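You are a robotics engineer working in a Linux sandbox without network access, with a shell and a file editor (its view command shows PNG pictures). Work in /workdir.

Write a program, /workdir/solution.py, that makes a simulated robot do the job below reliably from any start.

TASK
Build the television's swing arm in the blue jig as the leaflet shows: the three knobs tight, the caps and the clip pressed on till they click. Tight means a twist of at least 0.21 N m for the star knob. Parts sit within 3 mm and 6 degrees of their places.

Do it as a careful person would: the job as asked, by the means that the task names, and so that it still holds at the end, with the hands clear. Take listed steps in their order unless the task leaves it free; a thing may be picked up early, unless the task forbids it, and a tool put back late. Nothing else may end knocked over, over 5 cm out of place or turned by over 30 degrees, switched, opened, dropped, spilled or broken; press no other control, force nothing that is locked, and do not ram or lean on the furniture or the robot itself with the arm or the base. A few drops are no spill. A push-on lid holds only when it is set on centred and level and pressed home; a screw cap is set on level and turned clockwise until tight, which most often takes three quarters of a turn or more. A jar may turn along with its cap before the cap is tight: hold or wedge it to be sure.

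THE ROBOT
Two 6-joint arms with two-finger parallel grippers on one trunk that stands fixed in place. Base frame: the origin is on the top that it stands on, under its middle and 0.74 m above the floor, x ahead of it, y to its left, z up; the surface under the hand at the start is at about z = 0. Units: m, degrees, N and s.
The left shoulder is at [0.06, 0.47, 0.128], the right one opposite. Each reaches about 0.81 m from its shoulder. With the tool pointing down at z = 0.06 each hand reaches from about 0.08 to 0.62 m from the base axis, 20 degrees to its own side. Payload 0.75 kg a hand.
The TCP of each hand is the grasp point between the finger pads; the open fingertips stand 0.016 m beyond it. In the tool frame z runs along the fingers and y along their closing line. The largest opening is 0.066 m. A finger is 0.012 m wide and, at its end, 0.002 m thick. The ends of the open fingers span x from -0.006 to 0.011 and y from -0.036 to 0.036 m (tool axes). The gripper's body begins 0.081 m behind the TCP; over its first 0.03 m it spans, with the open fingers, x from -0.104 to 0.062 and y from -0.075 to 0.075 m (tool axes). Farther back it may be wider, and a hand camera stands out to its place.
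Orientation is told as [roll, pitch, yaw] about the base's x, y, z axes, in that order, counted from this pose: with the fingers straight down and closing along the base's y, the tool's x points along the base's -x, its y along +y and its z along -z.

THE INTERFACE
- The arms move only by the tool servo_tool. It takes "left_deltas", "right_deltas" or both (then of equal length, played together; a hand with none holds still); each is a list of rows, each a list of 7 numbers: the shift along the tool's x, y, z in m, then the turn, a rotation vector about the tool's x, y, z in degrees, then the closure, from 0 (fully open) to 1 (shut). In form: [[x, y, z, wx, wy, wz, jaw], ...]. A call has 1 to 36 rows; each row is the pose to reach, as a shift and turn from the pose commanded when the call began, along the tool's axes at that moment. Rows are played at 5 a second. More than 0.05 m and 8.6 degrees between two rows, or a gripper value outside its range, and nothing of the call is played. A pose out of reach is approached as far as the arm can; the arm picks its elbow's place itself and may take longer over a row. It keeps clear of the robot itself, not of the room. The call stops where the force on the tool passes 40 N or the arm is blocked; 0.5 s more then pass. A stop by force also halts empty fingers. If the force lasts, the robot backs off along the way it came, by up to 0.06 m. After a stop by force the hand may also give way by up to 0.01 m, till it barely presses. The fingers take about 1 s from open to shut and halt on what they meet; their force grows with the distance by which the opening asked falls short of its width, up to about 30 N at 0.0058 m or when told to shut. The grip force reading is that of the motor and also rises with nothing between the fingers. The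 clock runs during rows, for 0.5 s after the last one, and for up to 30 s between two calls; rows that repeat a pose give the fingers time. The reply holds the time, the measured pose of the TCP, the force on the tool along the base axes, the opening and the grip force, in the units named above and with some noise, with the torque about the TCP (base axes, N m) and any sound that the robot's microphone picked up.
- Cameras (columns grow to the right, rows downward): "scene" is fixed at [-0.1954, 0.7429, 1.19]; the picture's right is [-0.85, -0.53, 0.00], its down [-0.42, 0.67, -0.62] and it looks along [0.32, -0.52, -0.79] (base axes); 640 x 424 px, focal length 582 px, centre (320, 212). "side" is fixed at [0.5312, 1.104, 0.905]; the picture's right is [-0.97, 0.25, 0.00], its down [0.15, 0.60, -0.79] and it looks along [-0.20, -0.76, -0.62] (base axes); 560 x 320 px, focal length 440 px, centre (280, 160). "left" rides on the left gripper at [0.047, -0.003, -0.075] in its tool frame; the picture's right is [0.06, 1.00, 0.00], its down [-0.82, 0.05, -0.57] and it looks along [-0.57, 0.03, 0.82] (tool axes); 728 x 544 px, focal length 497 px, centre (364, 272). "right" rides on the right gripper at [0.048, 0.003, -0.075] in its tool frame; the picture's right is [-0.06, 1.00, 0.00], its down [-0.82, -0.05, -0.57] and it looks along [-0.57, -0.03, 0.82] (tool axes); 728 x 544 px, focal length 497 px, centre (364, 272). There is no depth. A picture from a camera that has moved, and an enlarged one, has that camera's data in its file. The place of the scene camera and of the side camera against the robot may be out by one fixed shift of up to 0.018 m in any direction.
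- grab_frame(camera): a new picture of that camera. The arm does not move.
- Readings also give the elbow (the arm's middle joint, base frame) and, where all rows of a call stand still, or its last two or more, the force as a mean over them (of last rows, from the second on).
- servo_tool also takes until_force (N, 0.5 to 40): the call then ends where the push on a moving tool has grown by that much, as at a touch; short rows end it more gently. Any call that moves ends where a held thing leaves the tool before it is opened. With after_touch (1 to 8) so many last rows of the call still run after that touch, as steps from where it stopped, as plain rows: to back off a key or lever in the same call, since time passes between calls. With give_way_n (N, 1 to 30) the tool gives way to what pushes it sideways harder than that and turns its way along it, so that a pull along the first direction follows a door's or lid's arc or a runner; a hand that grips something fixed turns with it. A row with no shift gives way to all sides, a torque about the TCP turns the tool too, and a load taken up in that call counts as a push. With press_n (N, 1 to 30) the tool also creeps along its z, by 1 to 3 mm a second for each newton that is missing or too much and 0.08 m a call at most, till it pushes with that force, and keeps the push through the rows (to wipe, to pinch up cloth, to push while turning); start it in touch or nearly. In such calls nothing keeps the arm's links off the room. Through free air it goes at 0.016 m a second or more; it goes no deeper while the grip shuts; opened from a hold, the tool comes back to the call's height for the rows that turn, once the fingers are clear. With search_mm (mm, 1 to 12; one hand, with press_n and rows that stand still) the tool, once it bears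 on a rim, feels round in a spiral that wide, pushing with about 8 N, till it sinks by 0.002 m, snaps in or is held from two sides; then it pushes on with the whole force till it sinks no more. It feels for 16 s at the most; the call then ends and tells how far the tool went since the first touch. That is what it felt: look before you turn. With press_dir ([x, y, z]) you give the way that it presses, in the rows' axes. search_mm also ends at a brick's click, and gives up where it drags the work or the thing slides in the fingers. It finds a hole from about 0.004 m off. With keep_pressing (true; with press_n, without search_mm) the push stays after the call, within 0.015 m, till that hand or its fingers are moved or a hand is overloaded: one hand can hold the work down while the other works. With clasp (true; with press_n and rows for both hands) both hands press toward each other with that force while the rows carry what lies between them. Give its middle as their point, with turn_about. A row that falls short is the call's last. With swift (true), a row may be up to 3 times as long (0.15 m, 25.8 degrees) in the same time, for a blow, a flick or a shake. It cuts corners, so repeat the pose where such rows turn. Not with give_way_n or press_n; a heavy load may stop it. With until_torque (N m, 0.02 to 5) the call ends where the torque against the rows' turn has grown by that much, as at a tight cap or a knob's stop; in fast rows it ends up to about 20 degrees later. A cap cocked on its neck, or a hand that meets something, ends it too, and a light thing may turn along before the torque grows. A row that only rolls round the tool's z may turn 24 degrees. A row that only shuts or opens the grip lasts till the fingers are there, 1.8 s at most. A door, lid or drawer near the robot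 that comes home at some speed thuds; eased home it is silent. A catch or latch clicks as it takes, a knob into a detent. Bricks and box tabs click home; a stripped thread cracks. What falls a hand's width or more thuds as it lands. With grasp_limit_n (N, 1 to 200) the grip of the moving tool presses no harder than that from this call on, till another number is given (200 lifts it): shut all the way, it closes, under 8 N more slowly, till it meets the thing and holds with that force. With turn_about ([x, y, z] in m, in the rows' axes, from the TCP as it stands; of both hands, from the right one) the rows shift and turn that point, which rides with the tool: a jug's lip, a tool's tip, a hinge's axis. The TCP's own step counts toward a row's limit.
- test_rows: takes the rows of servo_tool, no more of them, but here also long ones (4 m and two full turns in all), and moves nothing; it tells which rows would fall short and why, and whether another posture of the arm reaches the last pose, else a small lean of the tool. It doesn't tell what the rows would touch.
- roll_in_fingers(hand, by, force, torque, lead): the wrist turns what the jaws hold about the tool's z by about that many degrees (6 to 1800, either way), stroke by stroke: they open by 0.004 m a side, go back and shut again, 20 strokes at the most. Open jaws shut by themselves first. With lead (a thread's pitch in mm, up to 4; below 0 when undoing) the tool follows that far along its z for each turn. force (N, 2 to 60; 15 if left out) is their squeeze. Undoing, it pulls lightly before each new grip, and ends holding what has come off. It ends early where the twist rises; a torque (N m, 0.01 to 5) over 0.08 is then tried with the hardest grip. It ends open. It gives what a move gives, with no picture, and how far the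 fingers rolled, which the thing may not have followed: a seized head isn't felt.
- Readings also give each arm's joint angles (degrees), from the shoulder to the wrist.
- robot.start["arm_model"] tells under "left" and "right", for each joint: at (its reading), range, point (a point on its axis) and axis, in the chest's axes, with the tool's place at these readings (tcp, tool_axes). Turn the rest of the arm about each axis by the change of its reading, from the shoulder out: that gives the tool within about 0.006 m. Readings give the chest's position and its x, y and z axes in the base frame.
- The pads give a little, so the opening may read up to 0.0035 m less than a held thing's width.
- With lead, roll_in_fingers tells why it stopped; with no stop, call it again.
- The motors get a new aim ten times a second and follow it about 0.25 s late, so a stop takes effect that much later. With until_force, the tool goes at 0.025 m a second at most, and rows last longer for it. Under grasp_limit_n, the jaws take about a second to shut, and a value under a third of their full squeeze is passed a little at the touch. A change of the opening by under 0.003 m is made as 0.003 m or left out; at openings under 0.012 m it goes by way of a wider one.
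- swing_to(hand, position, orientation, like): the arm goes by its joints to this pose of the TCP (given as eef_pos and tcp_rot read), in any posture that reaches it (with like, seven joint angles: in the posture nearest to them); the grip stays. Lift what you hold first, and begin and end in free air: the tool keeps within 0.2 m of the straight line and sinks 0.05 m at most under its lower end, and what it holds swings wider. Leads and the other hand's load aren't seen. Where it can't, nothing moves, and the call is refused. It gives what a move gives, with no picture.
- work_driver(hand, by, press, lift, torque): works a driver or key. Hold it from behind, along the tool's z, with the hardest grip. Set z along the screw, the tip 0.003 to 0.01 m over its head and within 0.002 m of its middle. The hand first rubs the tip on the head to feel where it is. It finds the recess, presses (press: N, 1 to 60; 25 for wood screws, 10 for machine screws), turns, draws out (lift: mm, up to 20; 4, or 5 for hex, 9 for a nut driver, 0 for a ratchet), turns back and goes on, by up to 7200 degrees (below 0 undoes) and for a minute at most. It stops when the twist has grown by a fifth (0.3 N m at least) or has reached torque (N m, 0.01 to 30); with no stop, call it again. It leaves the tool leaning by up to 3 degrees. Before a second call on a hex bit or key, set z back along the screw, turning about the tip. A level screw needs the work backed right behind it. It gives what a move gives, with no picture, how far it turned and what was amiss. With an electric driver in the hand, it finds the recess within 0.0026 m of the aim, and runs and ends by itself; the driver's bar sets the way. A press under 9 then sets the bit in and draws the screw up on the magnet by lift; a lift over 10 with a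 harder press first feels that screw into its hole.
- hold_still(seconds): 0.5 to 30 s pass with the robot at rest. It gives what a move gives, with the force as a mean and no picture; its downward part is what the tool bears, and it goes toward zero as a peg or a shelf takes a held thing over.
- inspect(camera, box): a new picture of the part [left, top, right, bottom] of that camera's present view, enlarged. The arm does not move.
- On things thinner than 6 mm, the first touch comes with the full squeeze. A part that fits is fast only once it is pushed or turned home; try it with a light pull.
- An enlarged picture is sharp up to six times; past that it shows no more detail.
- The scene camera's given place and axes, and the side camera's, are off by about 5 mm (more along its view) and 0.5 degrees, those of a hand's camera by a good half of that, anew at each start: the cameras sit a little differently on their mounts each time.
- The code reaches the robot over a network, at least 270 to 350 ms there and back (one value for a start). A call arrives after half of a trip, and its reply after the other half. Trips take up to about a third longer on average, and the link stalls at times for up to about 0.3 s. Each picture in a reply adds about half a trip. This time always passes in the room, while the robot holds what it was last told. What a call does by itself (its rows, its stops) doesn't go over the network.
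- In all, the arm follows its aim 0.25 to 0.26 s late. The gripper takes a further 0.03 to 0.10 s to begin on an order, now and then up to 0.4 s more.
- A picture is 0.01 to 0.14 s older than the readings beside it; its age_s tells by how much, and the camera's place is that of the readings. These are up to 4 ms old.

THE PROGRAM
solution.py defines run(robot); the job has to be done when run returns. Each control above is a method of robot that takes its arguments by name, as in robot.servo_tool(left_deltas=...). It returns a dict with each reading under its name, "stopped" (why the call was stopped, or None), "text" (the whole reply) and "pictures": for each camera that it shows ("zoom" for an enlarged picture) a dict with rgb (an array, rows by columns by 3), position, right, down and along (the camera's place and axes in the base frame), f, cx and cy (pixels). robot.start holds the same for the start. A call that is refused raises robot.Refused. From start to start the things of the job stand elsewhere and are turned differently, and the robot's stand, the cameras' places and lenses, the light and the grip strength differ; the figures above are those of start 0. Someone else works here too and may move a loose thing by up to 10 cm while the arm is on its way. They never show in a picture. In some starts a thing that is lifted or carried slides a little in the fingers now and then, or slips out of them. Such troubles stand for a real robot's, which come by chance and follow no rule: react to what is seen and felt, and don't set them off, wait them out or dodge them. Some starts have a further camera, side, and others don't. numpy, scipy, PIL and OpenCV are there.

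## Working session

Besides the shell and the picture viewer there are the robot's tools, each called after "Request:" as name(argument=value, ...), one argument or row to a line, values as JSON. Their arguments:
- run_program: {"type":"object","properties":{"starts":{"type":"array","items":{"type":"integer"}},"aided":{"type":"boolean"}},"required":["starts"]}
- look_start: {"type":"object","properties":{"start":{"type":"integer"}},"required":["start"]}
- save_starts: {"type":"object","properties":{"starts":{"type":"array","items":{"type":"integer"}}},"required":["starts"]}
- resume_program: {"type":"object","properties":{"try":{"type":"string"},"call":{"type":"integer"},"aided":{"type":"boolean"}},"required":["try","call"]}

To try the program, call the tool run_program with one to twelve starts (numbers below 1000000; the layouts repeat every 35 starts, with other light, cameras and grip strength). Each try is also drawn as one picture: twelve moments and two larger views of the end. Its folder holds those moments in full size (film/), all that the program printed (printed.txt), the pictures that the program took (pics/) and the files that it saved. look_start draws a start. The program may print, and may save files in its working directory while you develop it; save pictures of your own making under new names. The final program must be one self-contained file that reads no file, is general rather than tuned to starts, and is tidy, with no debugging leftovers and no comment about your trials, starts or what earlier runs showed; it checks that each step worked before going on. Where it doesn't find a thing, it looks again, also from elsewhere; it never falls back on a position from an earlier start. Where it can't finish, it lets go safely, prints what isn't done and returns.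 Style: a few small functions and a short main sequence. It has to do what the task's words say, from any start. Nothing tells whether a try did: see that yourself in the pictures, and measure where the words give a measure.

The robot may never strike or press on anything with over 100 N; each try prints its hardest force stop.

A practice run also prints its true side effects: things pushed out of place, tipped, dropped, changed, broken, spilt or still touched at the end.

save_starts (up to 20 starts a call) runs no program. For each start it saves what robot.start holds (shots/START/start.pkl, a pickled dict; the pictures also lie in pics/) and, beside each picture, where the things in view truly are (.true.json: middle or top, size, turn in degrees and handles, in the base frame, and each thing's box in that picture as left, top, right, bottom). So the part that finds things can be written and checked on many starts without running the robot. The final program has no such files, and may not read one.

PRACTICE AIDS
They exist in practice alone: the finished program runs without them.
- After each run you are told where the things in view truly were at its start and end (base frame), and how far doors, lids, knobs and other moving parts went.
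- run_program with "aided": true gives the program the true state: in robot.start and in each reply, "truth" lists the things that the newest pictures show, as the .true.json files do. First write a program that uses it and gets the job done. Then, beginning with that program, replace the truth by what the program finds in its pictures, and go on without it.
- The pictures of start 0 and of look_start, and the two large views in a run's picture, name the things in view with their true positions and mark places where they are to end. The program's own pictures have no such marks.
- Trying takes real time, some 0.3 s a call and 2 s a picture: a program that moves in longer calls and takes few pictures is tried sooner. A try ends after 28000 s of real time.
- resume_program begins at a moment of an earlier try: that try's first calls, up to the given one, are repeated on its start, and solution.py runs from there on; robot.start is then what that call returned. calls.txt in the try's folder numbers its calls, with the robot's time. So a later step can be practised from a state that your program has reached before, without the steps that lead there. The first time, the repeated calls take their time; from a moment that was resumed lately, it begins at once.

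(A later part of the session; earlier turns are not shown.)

```bash
cd /workdir && cat src/55_search.py src/60_cell.py
```

```text
# ---------------------------------------------------------------- finding the things

BENCH_GRID = np.mgrid[-680:680:6, -340:400:6, 0:1].T[0] * MM
CLEAR, DOUBTFUL = .52, .35
FLOORS = {"jig": .0113, "board": .0076, "rack": .0058}


def lying(name, tilt):
    """The pose in which the thing lies over the origin when it is tilted so."""
    points = carry(turn(*tilt), SHAPES[name].points)
    return shift(*-(points.min(0) + points.max(0))[:2] / 2, -points[:, 2].min()) @ turn(*tilt)


def spun(shape, pose, yaw):
    """The pose turned about the upright through the shape's middle."""
    middle = shift(*carry(pose, shape.middle))
    return middle @ turn(z=yaw) @ inv(middle) @ pose


def named(things, name):
    return next(thing for thing in things if thing.name == name)


def screened(view, things):
    view.screens = view.screens[:1] + things
    return view


def likely_spots(views, colour, radius, known):
    """Where the views, taken together, show a patch of that colour and size; the clearest comes first."""
    grid = carry(named(known, "bench").pose @ at(z=4), BENCH_GRID)
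    for thing in known:
        if thing.name in FLOORS:
            grid[thing.distance(grid) < 0, 2] += FLOORS[thing.name]
    votes, weights = np.zeros((2, *grid.shape[:2]))
    for view in views:
        distances = norm(grid - view.pose[:3, 3], axis=2)
        seen = (distances < .7) & (grid[..., 0] > .02)
        seen[seen] = view.shows(grid[seen])
        seen = ndimage.binary_erosion(seen, iterations=2 if colour == "edge" else 1)
        columns, rows = view.project(grid[seen]).round().astype(int).T
        votes[seen] += view.mask(colour)[rows, columns] / distances[seen] ** 4
        weights[seen] += 1 / distances[seen] ** 4
    if colour == "edge":
        votes *= np.where(grid[..., 2] > .006, .4, 1) * (ndimage.morphological_gradient(grid[..., 2], 3) < MM)
    size = min(radius, .075) / .006
    share = np.subtract(*(ndimage.gaussian_filter(votes / (weights + 1), size * k) for k in (.58, 1.7)))
    peaks = (share == ndimage.maximum_filter(share, int(size) * 2 + 1)) & (share > .01)
    return grid[peaks][np.argsort(-share[peaks])] - .004 * UP


def colour_match(view, name, pose):
    """How well the thing's outline at this pose agrees with the patch of its colour, from 0 to 1."""
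    shape, eye = SHAPES[name], view.pose[:3, 3]
    middle = carry(pose, shape.middle)
    spots = middle + np.mgrid[-1:1:30j, -1:1:30j].reshape(2, -1).T * 1.2 * shape.radius @ view.pose[:3, :2].T
    inside = shape.hides(carry(inv(pose), eye), carry(inv(pose), 2 * spots - eye)).reshape(30, 30)
    seen = view.shows(view.ground(view.project(spots), middle[2])) & ndimage.binary_dilation(inside, iterations=4).ravel()
    columns, rows = view.project(spots[seen]).round().astype(int).T
    coloured, inside = view.mask(KINDS[name].colour)[rows, columns], inside.ravel()[seen]
    whole = .85 * inside.sum() if KINDS[name].colour == "grey" else .6 * (coloured | inside).sum()
    return min(1., (coloured & inside).sum() / (1 + whole))


def in_sight(view, shape, pose):
    """One if most of the shape is in sight, and less as more of it is screened."""
    return min(1., view.shows(carry(pose, shape.points * .9 + shape.middle * .1)).mean() / .7)


def at_rest(shape, pose, floor, known):
    """One if the shape rests on the floor, and less as it hovers or reaches into the bench or a known thing."""
    points = carry(pose, shape.edges[:, :3])
    depths = [-thing.distance(points).min() for thing in known if thing.name in ("jig", *KINDS)]
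    lowest = carry(pose, shape.points)[:, 2].min()
    return np.clip(2 - max(-lowest, lowest - floor, *depths) / .008, 0, 1)


def best_views(views, spot, radius):
    """The views that show most of the ground about the spot, and from nearest."""
    ring = spot + np.r_[circle(8), circle(4) / 2] * radius + UP * .025
    worths = np.array([view.shows(ring).mean() ** 2 / norm(spot - view.pose[:3, 3]) for view in views])
    return [views[k] for k in np.argsort(-worths)[:3] if worths[k] >= .5 * worths.max()]


def credit(views, name, pose, floor):
    """How well the views bear out the thing at this pose, each of them being a little off in its own way."""
    shape = SHAPES[name]
    fits = [fit([view], shape, slide(view, shape, pose, .007)[0], (2, 2, 1, .5, .5, 1), 2) for view in views]
    sights = np.array([in_sight(view, shape, pose) for view in views])
    colours = [colour_match(view, name, seen) for view, (seen, _) in zip(views, fits)]
    lines = np.average([score for _, score in fits], weights=sights + 1e-6)
    return lines * max(sights * colours) * at_rest(shape, pose, floor, views[0].screens)


def recognise(views, name, spot, reach, tilts):
    """The pose near the spot at which the views show the thing best, with a score. The plate may be propped up."""
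    shape, kind = SHAPES[name], KINDS[name]
    views = best_views(views, spot, shape.radius * .7)
    step = 5 if shape.radius > .06 else 10 if shape.radius > .03 else 15
    tries = [slide(views[0], shape, shift(*spot) @ turn(z=yaw) @ lying(name, tilt), reach) for tilt in tilts
             for yaw in range(0, 360 if sum(tilt) % 180 else kind.period or 1, step)]
    tries = [slide(views[0], shape, spun(shape, pose, yaw), reach / 2) for pose in leading(tries, 12)
             for yaw in (-step / 2, 0, step / 2)]
    slack = (8, 8, 6, 10, 10, 6) if name == "plate" else (5, 5, 1, .5, .5, 6)
    fits = [fit(views[:1], shape, pose, slack, 3) for pose in leading(tries, 12)]
    if name == "plate":
        views = best_views(views, carry(leading(fits, 1)[0], shape.middle), shape.radius)
        fits = [best_fit(views[:1], shape, pose, slack) for pose in leading(fits, 12)[::4]]
    alike = [view for view in views if view.hand is views[0].hand]
    poses = [fit(alike, shape, pose, slack, 3)[0] for pose in leading(fits, 4)]
    return max(((pose, credit(views, name, pose, spot[2])) for pose in poses), key=second)


def find_all(views, name, known, count, least):
    """Up to so many things of this name that the views show beside the known ones, with at least that score."""
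    views, kind, finds = [screened(view, known) for view in views], KINDS[name], []
    cues = ["edge"] if kind.colour == "grey" else [kind.colour] + ["edge"] * (least < CLEAR)
    spots = [spot for cue in cues for spot in likely_spots(views, cue, SHAPES[name].radius, known)[:count + 3]]
    for tilts, spot in itertools.product((kind.tilts[:1], kind.tilts[1:]), spots):
        if tilts and sum(score > .6 for _, score in finds) < count:
            pose, score = recognise(views, name, spot, .01 + SHAPES[name].radius * .7, tilts)
            finds = sorted(finds + [(Thing(name, pose), score)], key=second, reverse=True)
            finds = [(thing, score) for k, (thing, score) in enumerate(finds) if score > least
                     and all(norm(other.middle - thing.middle) > thing.shape.radius for other, _ in finds[:k])]
    LOG(name,[(t.middle.round(3).tolist(),round(float(s),2)) for t,s in finds])  #D
    return [thing for thing, _ in finds[:count]]


def find_furniture(hands, views, jig):
    """The jig, the robot's feet, the bench and the leaflet that stands behind the jig."""
    things = [Thing("jig", jig), Thing("pole", np.eye(4))] + [Thing("arm's foot", shift(*hand.shoulder[:2])) for hand in hands]
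    views = [screened(view, things) for view in views]
    leaflet, behind = SHAPES["leaflet"], jig @ at(130, 215, 0, 90)
    views = best_views(views, behind[:3, 3], .15)
    tries = [slide(view, leaflet, behind @ at(0, y, 0, yaw), .06) for view in views for y in (-100, 0, 100) for yaw in range(-12, 13, 3)]
    fits = [fit(views, leaflet, pose, (20, 20, 2, .5, 1, 3), 8) for pose, _ in sorted(tries, key=second)[-6:]]
    return things + [Thing("bench", jig @ at(145, 28)), Thing("leaflet", max(fits, key=second)[0])]


def find_washers(views, board):
    """The washers on the board's pegs: a row of white nylon ones and a row of steel ones."""
    ways = []
    for yaw in (0, 180):
        places = [(name, carry(board.pose @ turn(z=yaw), np.array([x, y, 18]) * MM)) for x in (-64, 0, 64)
                  for name, y in (("nylon washer", 32), ("steel washer", -32))]
        finds = [(name, *recognise(views, name, spot, .006, [(0, 0)])) for name, spot in places]
        ways.append(([Thing(name, pose) for name, pose, score in finds if score > .5], sum(score for *_, score in finds)))
        LOG('washers', np.round([f[2] for f in finds], 2))  #D
    return max(ways, key=second)[0]


def find_things(views, known):
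    """The known things and all the loose ones that the views show: first the clear ones, then the doubtful."""
    things = list(known)
    for least, (name, kind) in itertools.product((CLEAR, DOUBTFUL), KINDS.items()):
        missing = kind.count - sum(thing.name == name for thing in things)
        found = find_all(views, name, things, missing, least) if missing > 0 and (least == CLEAR or "washer" not in name) else []
        things += found + (find_washers(views, *found) if found and name == "board" else [])
    return things


# ---------------------------------------------------------------- moving among the things

@functools.lru_cache(16)
def gripper_points(opening):
    """Points on the hand, in the tool's frame, and the room that each of them needs."""
    fingers = [(x, side * (opening / 2 / MM + y), 15.5 - up) for side in (1, -1) for up in (*range(0, 60, 5), 66, 74, 82)
               for x in np.linspace(-2 - .37 * up, 9 + (.2 if up < 42 else .3) * up, 3 - up % 2) for y in (0, 1.6 + .45 * up)]
    body = [np.mgrid[-36:30:4j, -75:75:7j, -120:-81:3j], np.mgrid[35:62:2j, -24:24:3j, -110:-72:3j],
            np.mgrid[-108:-50:4j, -35:35:4j, -135:-92:3j], np.mgrid[-40:40:3j, -40:40:3j, -220:-150:3j]]
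    points = np.concatenate([fingers] + [box.reshape(3, -1).T for box in body]) * MM
    return points, np.interp(TIP[2, 3] - points[:, 2], (0, .008, .02, .07, .25), (0, .0005, .0035, .0045, .015))


class Cell:
    """The two hands and all that is known of the things about them."""

    def __init__(self, robot):
        self.hands = [Hand(robot, side) for side in ("left", "right")]
        self.things, self.mishaps, self.surveys = [], [], 0
        for hand in self.hands:
            hand.swing(hand.home)
        views = self.survey()
        for hand in self.hands:
            find_eye(hand, [view for view in views if view.hand is hand])
        self.furniture = find_furniture(self.hands, views, find_jig(self.hands, [view.hand.placed(view) for view in views]))
        self.built = [self.furniture.pop(0)]
        self.take_stock(views)
        SURVEYED(self, views)  #D

    def survey(self):
        """Pictures of the whole bench, each time from other angles."""
        views = []
        self.park(*self.hands)
        for hand in self.hands:
            views += survey(hand, (0, 20, -20, 35, -35)[self.surveys % 5])
            hand.swing(hand.home)
        self.surveys += 1
        self.things and KEEP(self, views)  #D
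        return views

    def views_of(self, spot):
        """Pictures of a spot on the bench from up to three sides."""
        hand = min(self.hands, key=lambda hand: norm(spot - hand.shoulder))
        points, needs = gripper_points(OPEN)
        goals = [shift(*spot[:2], .21) @ turn(z=yaw) @ shift(-back) @ DOWN for yaw in range(0, 360, 15) for back in (.13, .24)]
        goals = [goal for goal in goals if hand.leeway(goal) > 2 and norm(goal[:2, 3] - hand.shoulder[:2]) > .2
                 and self.room(carry(goal, points), needs) > .02 and abs(hand.joints_for(goal)[5]) < 130]
        goals.sort(key=lambda goal: hand.joints_for(goal)[5])
        views, hand.opening = [], OPEN
        for third in filter(len, np.array_split(goals, 3)):
            self.travel(hand, min(third, key=lambda goal: round(norm(goal[:3, 3] - spot), 2)))
            views.append(hand.look())
        KEEP(self, views)  #D
        return views

    def take_stock(self, views):
        self.things = find_things(views, self.furniture + self.built)

    def find_again(self, thing):
        """Looks for a lost thing where it was last, and then all over; tells whether it has turned up.
        A washer may have gone with its board."""
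        self.things = self.others(thing)
        count, views = len(self.loose(thing.name)), self.views_of(thing.middle)
        found = find_all(views, thing.name, self.things, 1, CLEAR - .07)
        if found and not any(board.touches(thing) for board in self.loose("board")):
            self.things += found
        else:
            self.take_stock(views + self.survey())
        return len(self.loose(thing.name)) > count

    def loose(self, name):
        return [thing for thing in self.others(*self.built) if thing.name == name]

    def others(self, *things):
        return [thing for thing in self.things if thing not in things]

    def room(self, points, needs, *ignored):
        """How far the points stay from the things, beyond what they need."""
        middle = points.mean(0)
        near = [thing for thing in self.others(*ignored)
                if norm(thing.middle - middle) < thing.shape.radius + norm(points - middle, axis=1).max() + .03]
        return min([(thing.distance(points) - needs).min() for thing in near] + [.03])

    def clearance(self, hand, pose):
        """The room that the hand and its load have at this pose."""
        points, needs = gripper_points(round(hand.width, 3))
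        if hand.part:
            load = carry(hand.held, hand.part.shape.edges[::5, :3])
            points, needs = np.r_[points, load], np.r_[needs, 0 * load[:, 0]]
        return min(self.room(carry(pose, points), needs, hand.part), carry(pose, points)[:, 2].min())

    def route(self, hand, goal, height):
        """The joint angles of a way up to the height, across and down to the goal, with the room that it leaves."""
        ends = [hand.raised(pose, height) for pose in (hand.pose, goal)]
        across = np.linspace(*map(hand.joints_for, ends), 25)
        room = min(self.clearance(hand, hand.pose_at(joints)) for joints in across)
        return [*hand.line(hand.pose, ends[0]), *across[1:], *hand.line(ends[1], goal)], room

    def travel(self, hand, goal):
        """Takes the hand to the pose over whatever lies between, with the other hand out of the way."""
        if goal is not hand.home:
            self.park(*(other for other in self.hands if other is not hand))
        for height in np.arange(.085, HIGH + .001, .025):
            route, room = self.route(hand, goal, height)
            if room > .018:
                break
        if room < 0 and goal is not hand.home and hand.away:
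            self.park(hand)
            self.travel(hand, goal)
        elif not hand.follow(route, .8):
            raise Trouble(f"the {hand.side} arm is held up")

    def park(self, *hands):
        for hand in hands:
            if hand.away:
                self.travel(hand, hand.home)

    def look(self, hand, *wanted):
        """A picture in which all but the wanted things count as screens."""
        return screened(hand.look(), self.others(*wanted))


# ---------------------------------------------------------------- choosing grips

GRIPS = {  # where the pads go (mm), their turns about z, the width there, and the most lean when it is built in
    "nylon washer": ((0, 0, 4.2), (0,), 32, 31), "steel washer": ((0, 0, 4.2), (0,), 30, 31),
    "bush": ((0, 0, 13), (0,), 17.5, 31), "knob": ((0, 0, 9.5), (0,), 30, 1),
    "long arm": ((76, 0, 9), (0, 180), 23.5, 31), "short arm": ((60, 0, 9), (0, 180), 23.5, 31),
    "swivel head": ((0, 0, 9), (0, 180), 33.8, 31), "plate": ((-1, 0, 3), (180,), 56, 81),
    "cap": ((0, 0, 8), (0,), 14.5, 31), "clip": ((0, 0, -3), (0, 180), 30.8, 31),
}
LEANS = sorted({*range(-180, 180, 10), 45, -45})
HOVER, TO_TAKE, TO_LEAVE, PINCH = .04, .016, .008, .042
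Hold = collections.namedtuple("Hold", "worth pose")
Step = collections.namedtuple("Step", "worth thing hand grip start end final")


@functools.lru_cache(None)
def grips(name):
    """The poses of the tool in the part's frame."""
    spot, yaws, *_ = GRIPS[name]
    pad = at(z=PAD[2, 3] / MM) if name == "knob" else PAD
    tools = [at(*spot, yaw) @ turn(y=lean) @ DOWN @ inv(pad) for yaw in yaws for lean in LEANS]
    points, needs = gripper_points(OPEN)
    return np.array([tool for tool in tools if (SHAPES[name].distance(carry(tool, points)) > needs * .6).all()])


def opening_for(name, spare):
    opening = GRIPS[name][2] * MM + spare
    return opening if opening < OPEN - .004 else OPEN


def lean_of(tools):
    return np.degrees(np.arccos(np.clip(-tools[..., 2, 2], -1, 1)))


def worth_of(cell, hand, tool, opening, thing, rise=HOVER):
    """How well the hand stands at this pose, from zero down, or None if it cannot come and go there."""
    ways = [tool, shift(z=rise) @ tool, tool @ shift(z=-min(rise, HOVER))]
    points, needs = gripper_points(opening)
    if hand.leeway(tool) < 0 or (carry(tool, points)[:, 2] - needs).min() < -.004:
        return None
    leeway = min(map(hand.leeway, ways))
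    room = cell.room(np.concatenate([carry(way, points) for way in ways]), np.tile(needs, 3), thing)
    worth = min(leeway / 12, 1) + min(room / .004, 1) - 2 - (lean_of(tool) / 40) ** 2 - .2 * (hand.joints_for(tool)[5] / 150) ** 2
    mishaps = sum(norm(tool[:3, 3] - pose[:3, 3]) < .07 and norm(tool[:3, :3] - pose[:3, :3]) < .3 for pose in cell.mishaps)
    return worth - .6 * mishaps if leeway > 0 and room > -.0025 else None


def best_tool(cell, hand, thing, tools, opening):
    """The best Hold among the tool poses, each of which comes with a worth of its own; None if none will do."""
    worths = [(worth_of(cell, hand, tool, opening, thing), own, tool) for tool, own in tools]
    return max((Hold(worth + own, tool) for worth, own, tool in worths if worth is not None), key=first, default=None)


def holds(cell, thing, pose, period, most_lean=66, rise=HOVER, spare=TO_TAKE):
    """The best Hold for each hand and grip that can take the thing at this pose and raise it."""
    found = {}
    for yaw in range(0, 360, period or 20):
        turned = pose @ turn(z=yaw)
        tools = turned @ grips(thing.name)
        for k, hand in itertools.product(np.flatnonzero((lean_of(tools) < most_lean) & (abs(tools[:, 2, 1]) < .4)), cell.hands):
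            worth = worth_of(cell, hand, tools[k], opening_for(thing.name, spare), thing, rise)
            if worth is not None and worth - 3 * abs(tools[k, 2, 1]) > found.get((hand, k), (-np.inf,))[0]:
                found[hand, k] = Hold(worth - 3 * abs(tools[k, 2, 1]), turned)
    return found


def rest_poses(cell, thing):
    """Poses in which the thing could be laid down for a new grip: between the arms, and where it is."""
    spots = sorted(np.mgrid[.11:.5:.02, -.24:.25:.03, 0:1].reshape(3, -1).T,
                   key=lambda spot: max(norm(spot - hand.shoulder) for hand in cell.hands))
    poses, used = [], []
    for spot in [thing.middle * (1, 1, 0), *spots]:
        if len(used) < 4 and all(norm(spot - other) > .05 for other in used) and cell.room(spot[None], .012, thing) > .025:
            ways = [shift(*spot) @ turn(z=yaw) @ lying(thing.name, tilt) for tilt in KINDS[thing.name].tilts[:1 + (thing.shape.radius < .03)]
                    for yaw in range(0, 360 if sum(tilt) % 180 else KINDS[thing.name].period or 1, 30)]
            ways = [pose for pose in ways if cell.room(carry(pose, thing.shape.edges[::4, :3]), 0, thing) > .012]
            poses, used = poses + ways, used + [spot] * bool(ways)
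    return poses


def next_step(cell, things, goal, rise):
    """The first step of the best way to get one of the things to the goal, if need be by laying it down between."""
    name, period = things[0].name, KINDS[things[0].name].period
    starts = [(thing, holds(cell, thing, thing.pose, period)) for thing in things]
    ahead = final = holds(cell, things[0], goal, period * (name != "knob"), GRIPS[name][3], rise, TO_LEAVE)

    def best(starts):
        steps = [Step(hold.worth + ahead[way].worth, thing, way[0], grips(name)[way[1]], hold.pose, ahead[way].pose,
                      ahead[way] is final.get(way)) for thing, start in starts for way, hold in start.items() if way in ahead]
        return max(steps, key=first, default=None)

    step = best(starts)
    if step is None or step.worth < -1.3:
        start = max(starts, key=lambda start: max([hold.worth for hold in start[1].values()], default=-np.inf))
        rests = [holds(cell, start[0], pose, period) for pose in rest_poses(cell, start[0])]
        ahead = dict(final)
        for rest in rests * 3:
            onward = max([hold.worth + ahead[way].worth for way, hold in rest.items() if way in ahead], default=-99) - 1
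            ahead.update({way: Hold(hold.worth + onward, hold.pose) for way, hold in rest.items()
                          if hold.worth + onward > ahead.get(way, (-50,))[0]})
        step = max(filter(None, [step, best([start])]), key=first, default=None)
    if step is None:
        raise Trouble(f"no hand can bring the {name} to its place")
    LOG('step', name, step.hand.side, round(step.worth, 2), 'final' * step.final, step.start[:3, 3], lean_of(step.start @ step.grip), step.end[:3, 3], lean_of(step.end @ step.grip), step.hand.joints_for(step.end @ step.grip))  #D
    return step
```

```bash
cd /workdir && cat src/70_handle.py dev/debug.py dev/t1.py dev/build.sh
```

```text
# ---------------------------------------------------------------- taking and leaving

def sight(cell, hand, thing, pose, grip):
    """Takes the hand to just behind the grip and looks whether, and exactly how, the thing lies there."""
    hand.opening = OPEN
    cell.travel(hand, pose @ grip @ shift(z=-HOVER))
    view = cell.look(hand, thing)
    seen, _ = max((slide(view, thing.shape, spun(thing.shape, pose, yaw), .012) for yaw in (0, -3, 3)), key=second)
    seen, score = best_fit([view], thing.shape, seen, (2, 2, 2, .5, .5, 4))
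    SHOW('take', view, [(thing.shape, seen)], score, g6(pose, seen))  #D
    if score < .45:
        raise Lost(thing)
    thing.move_to(seen)


def seize(hand, thing, grip):
    """Comes down on the thing and grips it."""
    tool = thing.pose @ grip
    hand.opening = opening_for(thing.name, TO_TAKE)
    hand.descend(shift(z=max(0, -carry(tool, gripper_points(0)[0])[:, 2].min())) @ tool, (.02, .005), 2 * MM)
    hand.gripped = hand.set_jaws(0)
    LOG('width', hand.width, g6(tool, hand.pose))  #D
    if not -.005 < hand.width - opening_for(thing.name, 0) < .004:
        hand.set_jaws(hand.width + TO_TAKE)
        raise Lost(thing)
    hand.part, hand.held = thing, inv(hand.pose) @ thing.pose
    hand.held = shift(y=-carry(hand.held, np.array(GRIPS[thing.name][0]) * MM)[1]) @ hand.held


def take(cell, step):
    sight(cell, step.hand, step.thing, step.start, step.grip)
    seize(step.hand, step.thing, step.grip)
    step.hand.glide(shift(z=HOVER) @ step.hand.pose)


def sight_held(hand, view):
    """Measures how the part sits in the fingers, in which it may have slid."""
    for give in (1, 2.5, 5):
        slack = np.array([2 * give, .4, 2 * give, 1, 5 * give, 2])
        pose, score = best_fit([view], hand.part.shape, hand.pose @ hand.held, slack, hand.pose @ PAD)
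        SHOW('held', view, [(hand.part.shape, pose)], score, g6(hand.held, inv(hand.pose) @ pose))  #D
        if score > .45:
            break
    TRUE(hand.part.name, pose[:3, 3])  #D
    if score < .3:
        raise Trouble(f"the {hand.part.name} is not in the fingers as it should be")
    hand.held = inv(hand.pose) @ pose
    hand.part.move_to(pose)


def leave(hand, thing):
    """Opens the fingers a little and rises."""
    hand.part = None
    thing.move_to(hand.pose @ hand.held)
    hand.set_jaws(opening_for(thing.name, TO_LEAVE))
    hand.glide(hand.raised(hand.pose, hand.pose[2, 3] + HOVER))


def lay_down(cell, step):
    hand = step.hand
    cell.travel(hand, shift(z=HOVER) @ step.end @ step.grip)
    sight_held(hand, cell.look(hand, step.thing))
    hand.descend(shift(z=-MM) @ step.end @ inv(hand.held), (.02, .006), 3 * MM)
    LOG('laid', g6(step.end, hand.pose @ hand.held))  #D
    leave(hand, step.thing)
    step.thing.move_to(step.end)


def plan_turn_over(cell, plate):
    """The best hand, grip and tool poses to pinch the plate by an edge and to set it down aslant, tab up."""
    rests = [(pose, max([hold.worth for hold in holds(cell, plate, pose, 360).values()], default=-99))
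             for pose in rest_poses(cell, plate)]
    plans = []
    for hand, (angle, half), side in itertools.product(cell.hands, ((0, 48), (180, 48), (90, 57), (-90, 57)), (90, -90)):
        hinge = SHEET_MIDDLE @ turn(x=angle) @ at(z=-half)
        pinches = {skew: hinge @ at(0, 0, 2 * half - 11) @ turn(y=skew) @ turn(z=side) @ DOWN @ inv(PAD) for skew in range(0, 51, 10)}
        starts = [(plate.pose @ pinch, -(skew / 25) ** 2) for skew, pinch in pinches.items()]
        ends = [(shift(z=.002) @ pose @ hinge @ turn(y=-slant) @ inv(hinge) @ pinches[0], worth - slant / 10)
                for pose, worth in rests for slant in (28, 36, 48)]
        start = best_tool(cell, hand, plate, starts, PINCH)
        end = start and best_tool(cell, hand, plate, ends, OPEN)
        if end:
            plans.append((start.worth + end.worth, hand, pinches[0], start.pose, end.pose))
    if not plans:
        raise Trouble("no hand can turn the plate over")
    LOG('turn over', [(round(p[0], 1), p[1].side, round(lean_of(p[3])), round(lean_of(p[4]))) for p in plans])  #D
    return max(plans, key=first)[1:]


def turn_over(cell, plate):
    """Turns a plate over that lies on its tab."""
    hand, grip, start, end = plan_turn_over(cell, plate)
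    hand.opening = PINCH
    cell.travel(hand, start @ shift(z=-HOVER))
    SHOW('pinch', cell.look(hand, plate), [(plate.shape, plate.pose)], hand.joints)  #D
    for back in (.02, 0):
        hand.glide(start @ shift(z=-back), .2)
    LOG('pinch', g6(start, hand.pose), hand.force)  #D
    if hand.set_jaws(0) < MM:
        hand.set_jaws(PINCH)
        raise Lost(plate)
    LOG('width', hand.width, g6(start, hand.pose), hand.force)  #D
    hand.part, hand.held, hand.gripped = plate, inv(grip), 0
    hand.glide(hand.raised(hand.pose, .13), .2)
    SHOW('pinched', cell.look(hand, plate), [(plate.shape, plate.pose)], hand.width)  #D
    cell.travel(hand, shift(z=HOVER) @ end)
    hand.descend(end, (.02, .006), 4 * MM)
    SHOW('slant', cell.look(hand, plate), [(plate.shape, plate.pose)], hand.width, hand.force)  #D
    hand.part = None
    hand.set_jaws(OPEN)
    hand.glide(hand.pose @ shift(z=-HOVER), .2)
    cell.find_again(plate)


def let_go(cell, hand):
    """Sets down what the hand holds, as it hangs, on the nearest free spot."""
    thing, (points, needs) = hand.part, gripper_points(OPEN)
    drop = carry(thing.pose, thing.shape.points)[:, 2].min() - .02
    moves = [shift(*(spot - thing.middle)[:2], -drop) for spot in np.mgrid[.12:.5:.03, -.5:.51:.03, 0:1].reshape(3, -1).T]
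    cloud = np.r_[carry(hand.pose, points), carry(thing.pose, thing.shape.points) - .02 * UP]
    move = max(moves, key=lambda move: min(hand.leeway(move @ hand.pose), 3) + 100 * cell.room(carry(move, cloud), 0, thing) - norm(move[:2, 3]))
    cell.travel(hand, move @ hand.pose)
    hand.lower(.05, 10)
    leave(hand, thing)
    raise Lost(thing)


# ---------------------------------------------------------------- building

Job = collections.namedtuple("Job", "name base seat rise edge proud")


def jobs():
    """The leaflet's steps. Each part has a seat on an earlier one. Counted from the seat, it clears its post at rise,
    meets the close fit at edge, and stands proud until it is fastened."""
    for base, link in (("jig", "long arm"), ("long arm", "short arm"), ("short arm", "swivel head")):
        seat = NEXT_SEAT.get(base, FIRST_SEAT)
        names, levels = ("nylon washer", "bush", link, "steel washer", "knob"), np.cumsum([0, WASHER, FLANGE, LINK, WASHER])
        for name, level, edge, proud in zip(names, levels, (30, 30, 27, POST, POST), (0, 0, 0, 0, 7.5)):
            yield Job(name, base, seat @ at(z=level), *np.array([POST - level, edge - level, proud]) * MM)
    yield Job("plate", "swivel head", STUDS, .016, .016, 0)
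    for y in (STUD_GAP, -STUD_GAP):
        yield Job("cap", "swivel head", STUDS @ at(0, y, TAB + 2), .009, .009, .003)
    yield Job("clip", "long arm", CLIP_SEAT, .013, .013, .003)


def sight_seat(cell, view, job, seat):
    """Where the picture shows the seat to be, going by its base and by what is built on that."""
    work, parts = Shape(), cell.built[cell.built.index(named(cell.built, job.base)):]
    for thing in parts:
        work.join(thing.shape, thing.pose)
    work.crop(seat[:3, 3], .036 if job.name == "cap" else .06)
    move, score = best_fit([screened(view, cell.others(*parts))], work, np.eye(4), (2, 2, 1.5, .3, .3, 1.5), shift(*seat[:3, 3]))
    SHOW('work', view, [(work, move)], score, g6(seat, move @ seat))  #D
    return move @ seat


def line_up(cell, step, job):
    """Brings the part over its post by a look from beside it, and wiggles it on. Gives the seat's pose as seen."""
    hand, above = step.hand, shift(z=job.rise + .018) @ step.end
    asides = [at(22)] if job.name == "plate" else [at(y=-33), at(y=33)]
    cell.travel(hand, max((above @ aside @ inv(hand.held) for aside in asides), key=hand.leeway))
    view = cell.look(hand, step.thing)
    sight_held(hand, view)
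    seat = sight_seat(cell, view, job, step.end)
    spare = job.rise - job.edge
    hand.descend(shift(z=job.edge + MM) @ seat @ inv(hand.held), (spare + .016, spare / 2 + .01, .005), MM)
    hand.wiggle(gap(seat, step.thing.pose)[2] - job.edge + .005)
    LOG('wiggled', g6(seat, step.thing.pose) - (0, 0, job.edge / MM, 0, 0, 0))  #D
    return seat


def feel_down(hand, job, seat):
    """Lets the part sink along its post, feeling for the way where it catches. Light parts tip under a firm push."""
    if job.name in NEXT_SEAT:
        hand.lower(gap(seat, hand.part.pose)[2] + .003, 10)
        hand.press(22, search_mm=2)
    elif gap(seat, hand.part.pose)[2] > job.proud + MM:
        hand.press(2, search_mm=3)
    LOG('down', g6(seat, hand.part.pose))  #D


def set_on(cell, step, job):
    """Gets the part down onto its seat. Gives the seat's pose as seen."""
    for _ in range(4):
        seat = line_up(cell, step, job)
        for _ in range(2):
            feel_down(step.hand, job, seat)
            sight_held(step.hand, cell.look(step.hand, step.thing))
            LOG('DOWN', job.name, g6(seat, step.thing.pose))  #D
            miss = gap(seat, step.thing.pose)
            if norm(miss[:2]) < .004 and miss[2] < job.proud + .005:
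                return seat
            if norm(miss[:2]) > .002:
                break
    raise Trouble(f"the {job.name} does not go on")


def screw_down(hand, seat):
    """Turns the knob down in strokes that end on a lobe's pitch, until it is tight."""
    hand.part = None
    for stroke in range(14):
        if hand.roll(155 - hand.aim[5], until_torque=.25)["stopped"]:
            for _ in range(8):
                hand.roll(3, 2)
                LOG('  twist', hand.twist, hand.joints[5])  #D
                if hand.twist > .33:
                    hand.roll(-2)
                    return True
        LOG('  stroke', hand.twist, g6(seat, hand.pose @ at(z=15.5))[:3], hand.width)  #D
        hand.set_jaws(opening_for("knob", .014))
        hand.roll(-60 * ((hand.aim[5] + 160) // 60), 23)
        if gap(seat, hand.pose @ TIP)[2] < .0025:
            hand.glide(shift(z=.012) @ hand.pose, .2)
        hand.dip(seat[2, 3] + TIP[2, 3] + max(.007, .011 - stroke * MM))
        hand.set_jaws(0)
    return False


def press_home(hand, thing, grip):
    """Presses on the part with the shut fingers till it clicks. Tells whether it did."""
    tool = levelled(thing.pose) @ grip
    if hand.snaps < 1:
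        hand.opening = 0
        hand.descend(shift(z=thing.pose[2, 3] + .018 - (tool @ TIP)[2, 3]) @ tool, (.014, .004))
        for force in (20, 30):
            if hand.snaps < 1:
                hand.press(force, 3)
                LOG('snaps', hand.snaps, g6(thing.pose, hand.pose @ TIP @ DOWN))  #D
        hand.glide(hand.raised(hand.pose, hand.pose[2, 3] + HOVER))
    return hand.snaps > 0


def sight_left(cell, hand, thing, seat):
    """Looks how the part lies that was just let go on its seat. Gives its miss: aside and up in mm, and its tilt."""
    view = cell.look(hand, thing)
    guesses = [levelled(thing.pose, seat), thing.pose]
    pose, score = max((best_fit([view], thing.shape, guess, (1, 1, 3, 2, 2, 3), guess) for guess in guesses), key=second)
    SHOW('sits', view, [(thing.shape, pose)], score, g6(guesses[0], pose))  #D
    TRUE(thing.name, thing.middle, carry(seat, thing.shape.middle))  #D
    if score < .4:
        raise Lost(thing)
    thing.move_to(pose)
    return np.array([norm(gap(seat, pose)[:2]) / MM, gap(seat, pose)[2] / MM, lean_of(pose @ DOWN)])


def finish(cell, step, job, seat):
    """Fastens the part as its kind asks and lets go of it. Tells whether it is home."""
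    hand, thing = step.hand, step.thing
    tight = job.name != "knob" or screw_down(hand, seat)
    leave(hand, thing)
    miss = sight_left(cell, hand, thing, seat)
    if job.name in ("cap", "clip"):
        return all(miss < (5, 9, 12)) and press_home(hand, thing, step.grip)
    return all(miss < (3, 3, 5)) and tight


def build_in(cell, step, job):
    step.hand.snaps = 0
    seat = set_on(cell, step, job)
    for again in range(3):
        if again:
            seize(step.hand, step.thing, step.grip)
            feel_down(step.hand, job, seat)
        if finish(cell, step, job, seat):
            step.thing.move_to(levelled(step.thing.pose, step.end))
            cell.built.append(step.thing)
            SAVE(cell)  #D
            return
    raise Trouble(f"the {job.name} does not go home")


def advance(cell, job):
    """Makes one move toward the job: frees a hand, looks for the part, lays it down for a new grip or builds it in."""
    for hand in cell.hands:
        if hand.part:
            let_go(cell, hand)
    things = [thing for thing in cell.others(*cell.built) if thing.name == job.name]
    if not things:
        cell.take_stock(cell.survey())
        raise Trouble(f"no {job.name} is in sight")
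    for plate in cell.things:
        if plate.name == "plate" and plate.pose[2, 0] > .3 and all(plate.touches(thing) for thing in things):
            return turn_over(cell, plate)
    step = next_step(cell, things, named(cell.built, job.base).pose @ job.seat, job.rise + .018)
    take(cell, step)
    if step.final:
        build_in(cell, step, job)
    else:
        lay_down(cell, step)


def install(cell, job):
    count, troubles, lost = len(cell.built), 0, []
    for _ in range(20):
        try:
            while lost:
                cell.find_again(lost.pop())
            advance(cell, job)
        except Trouble as trouble:
            LOG('TROUBLE', trouble)  #D
            lost += [trouble.thing] if isinstance(trouble, Lost) else []
            troubles += 1
            if troubles > 4:
                raise
        if len(cell.built) > count:
            return
    raise Trouble(f"the {job.name} does not get to its place")


import os, pickle, time, traceback
cv2.setNumThreads(1)
np.set_printoptions(suppress=True,linewidth=250,precision=3)
ST=dict(calls=0,clock=0,last=None,n=0)
def g6(a,b): return (gap(a,b)*[1e3,1e3,1e3,1,1,1]).round(1)
def LOG(*a):
    with open('log.txt','a') as f: print(f"[{ST['calls']} {ST['clock']:.0f}s]",*[round(float(x),4) if isinstance(x,(float,np.floating)) else x for x in a],file=f)
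def draw(view,items,crop=True,size=None,pad=15):
    pts=[view.trace(view.lines(s,T),T)[0] for s,T in items]; allp=np.concatenate(pts+[np.zeros((0,2))]); H,W=view.rgb.shape[:2]
    x0,y0,w,h=0,0,W,H
    if crop and len(allp):
        c=(allp.min(0)+allp.max(0))/2; e=(allp.max(0)-allp.min(0))+2*pad; w=max(e[0],e[1]*4/3); h=w*3/4; x0,y0=c[0]-w/2,c[1]-h/2
    k=(size or 728)/w
    im=cv2.warpAffine(np.ascontiguousarray(view.rgb[...,::-1]),np.array([[k,0,-x0*k],[0,k,-y0*k]]),(int(w*k+.5),int(h*k+.5)),flags=cv2.INTER_CUBIC)
    im=(255*(im/255.)**.8).astype(np.uint8)
    for p,col in zip(pts,[(0,255,0),(255,0,255),(255,255,0),(0,255,255)]*9):
        for u,v in p: cv2.circle(im,(int((u-x0)*k*16),int((v-y0)*k*16)),10,col,-1,cv2.LINE_AA,4)
    return im
def SHOW(tag,view,items,*a):
    os.makedirs('dbg',exist_ok=True); ST['n']+=1; name=f"{ST['calls']:03d}{'abcdefghij'[ST['n']%10]}_{tag}"
    cv2.imwrite(f"dbg/{name}.jpg",draw(view,items,True,600,30),[1,92]); LOG(name[3:],*a)
    pickle.dump(dict(png=cv2.imencode('.png',view.rgb)[1],pose=view.pose,f=view.f,centre=view.centre,cast=view.hand.cast,width=view.hand.width,tool=view.hand.pose,
        screens=[(t.name,t.pose) for t in view.screens],items=[(next((k for k,v in SHAPES.items() if v is s),None),T) for s,T in items],built=[(t.name,t.pose) for t in ST['cell'].built] if 'cell' in ST else []),open(f"dbg/{name}.pkl",'wb'))
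class Spy:
    def __init__(s,r): s.r=r; s.start=r.start; s.Refused=r.Refused
    def __getattr__(s,name):
        def call(**k):
            ST['calls']+=1; ST['n']=-1; r=getattr(s.r,name)(**k); ST['clock']=r.get('clock',ST['clock']); ST['last']=r
            if r.get('truth'): ST['truth']=r['truth']
            with open('replies.txt','a') as f: print(ST['calls'],name,{a:(len(b) if 'deltas' in a else b) for a,b in k.items()},r['text'].replace('\n',' | '),file=f)
            if r.get('stopped') and 'changed by as much' not in r['stopped']: LOG('STOPPED',r['stopped'].replace('; the commanded pose is now the measured one',''))
            for l in r['text'].split('\n'):
                if any(w in l for w in('sound','click','thud','crack','heard')): LOG('SOUND',l)
            return r
        return call
def SURVEYED(cell,views):
    out={h.side:dict(mount=h.mount,views=[(cv2.imencode('.png',v.rgb)[1],v.joints) for v in views if v.hand is h]) for h in cell.hands}
    pickle.dump((out,cell.hands[0].robot.start.get('truth')),open('survey.pkl','wb')); LOG([h.flaws.round(1) for h in cell.hands],g6(np.eye(4),cell.built[0].pose)); SAVE(cell)
def SAVE(cell):
    ST['cell']=cell; os.makedirs('state',exist_ok=True); ix=lambda t:cell.things.index(t) if t else None
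    pickle.dump(dict(hands=[{**h.__dict__,'robot':None,'part':ix(h.part)} for h in cell.hands],things=[(t.name,t.pose) for t in cell.things],built=[ix(t) for t in cell.built]),open(f"state/{ST['calls']}.pkl",'wb')); LOG('SAVED',len(cell.built)-1,'built')
def RESTORE(robot):
    robot=Spy(robot)
    if robot.start.get('clock',1)==0: return Cell(robot)
    run,call=open('/workdir/dev/resume.txt').read().split(); d=pickle.load(open(f'/workdir/runs/{run}/state/{call}.pkl','rb')); ST['calls']=int(call)
    c=Cell.__new__(Cell); c.things=[Thing(*t) for t in d['things']]; c.built=[c.things[i] for i in d['built']]; c.hands=[]; c.stale=False; c.surveys=1; c.furniture=[t for t in c.things if t.name not in KINDS and t.name!='jig']
    for h in d['hands']:
        c.hands.append(Hand.__new__(Hand)); c.hands[-1].__dict__={'snaps':0,**h,'robot':robot,'part':None if h['part'] is None else c.things[h['part']]}
    ST['cell']=c; return c
def TRUE(name,near,want=None):
    ts=[t for t in ST.get('truth',[]) if name in t['name']]
    if ts: t=min(ts,key=lambda t:norm(t['centre']-near)); LOG('  TRUE',t['name'],t['centre'],t['yaw'],'tilt',t['tilt'],t['foot_top_z'],'' if want is None else f"ERR {((t['centre']-want)*1e3).round(1)}")
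def KEEP(cell,views):
    os.makedirs('views',exist_ok=True)
    pickle.dump(dict(views=[dict(png=cv2.imencode('.png',v.rgb)[1],pose=v.pose,f=v.f,centre=v.centre,cast=v.hand.cast,width=v.hand.width,screens=[('fingers',v.screens[0].pose)]) for v in views],
        things=[(t.name,t.pose) for t in cell.things],built=[cell.things.index(t) for t in cell.built],truth=ST.get('truth')),open(f"views/{ST['calls']}.pkl",'wb'))
def run(robot):
    try:
        cell=RESTORE(robot)
        for job in list(jobs())[len(cell.built)-1:]: install(cell,job)
        cell.park(*cell.hands)
    except Exception: LOG(traceback.format_exc())
#!/bin/bash
# build.sh [extra files...]  -> solution.py (debug) ; build.sh final -> stripped
cd /workdir
if [ "$1" = final ]; then cat src/*.py | grep -v '#D$' > solution.py; else cat src/*.py dev/debug.py "$@" > solution.py; fi
python3 -c "import runpy;runpy.run_path('solution.py')"
```

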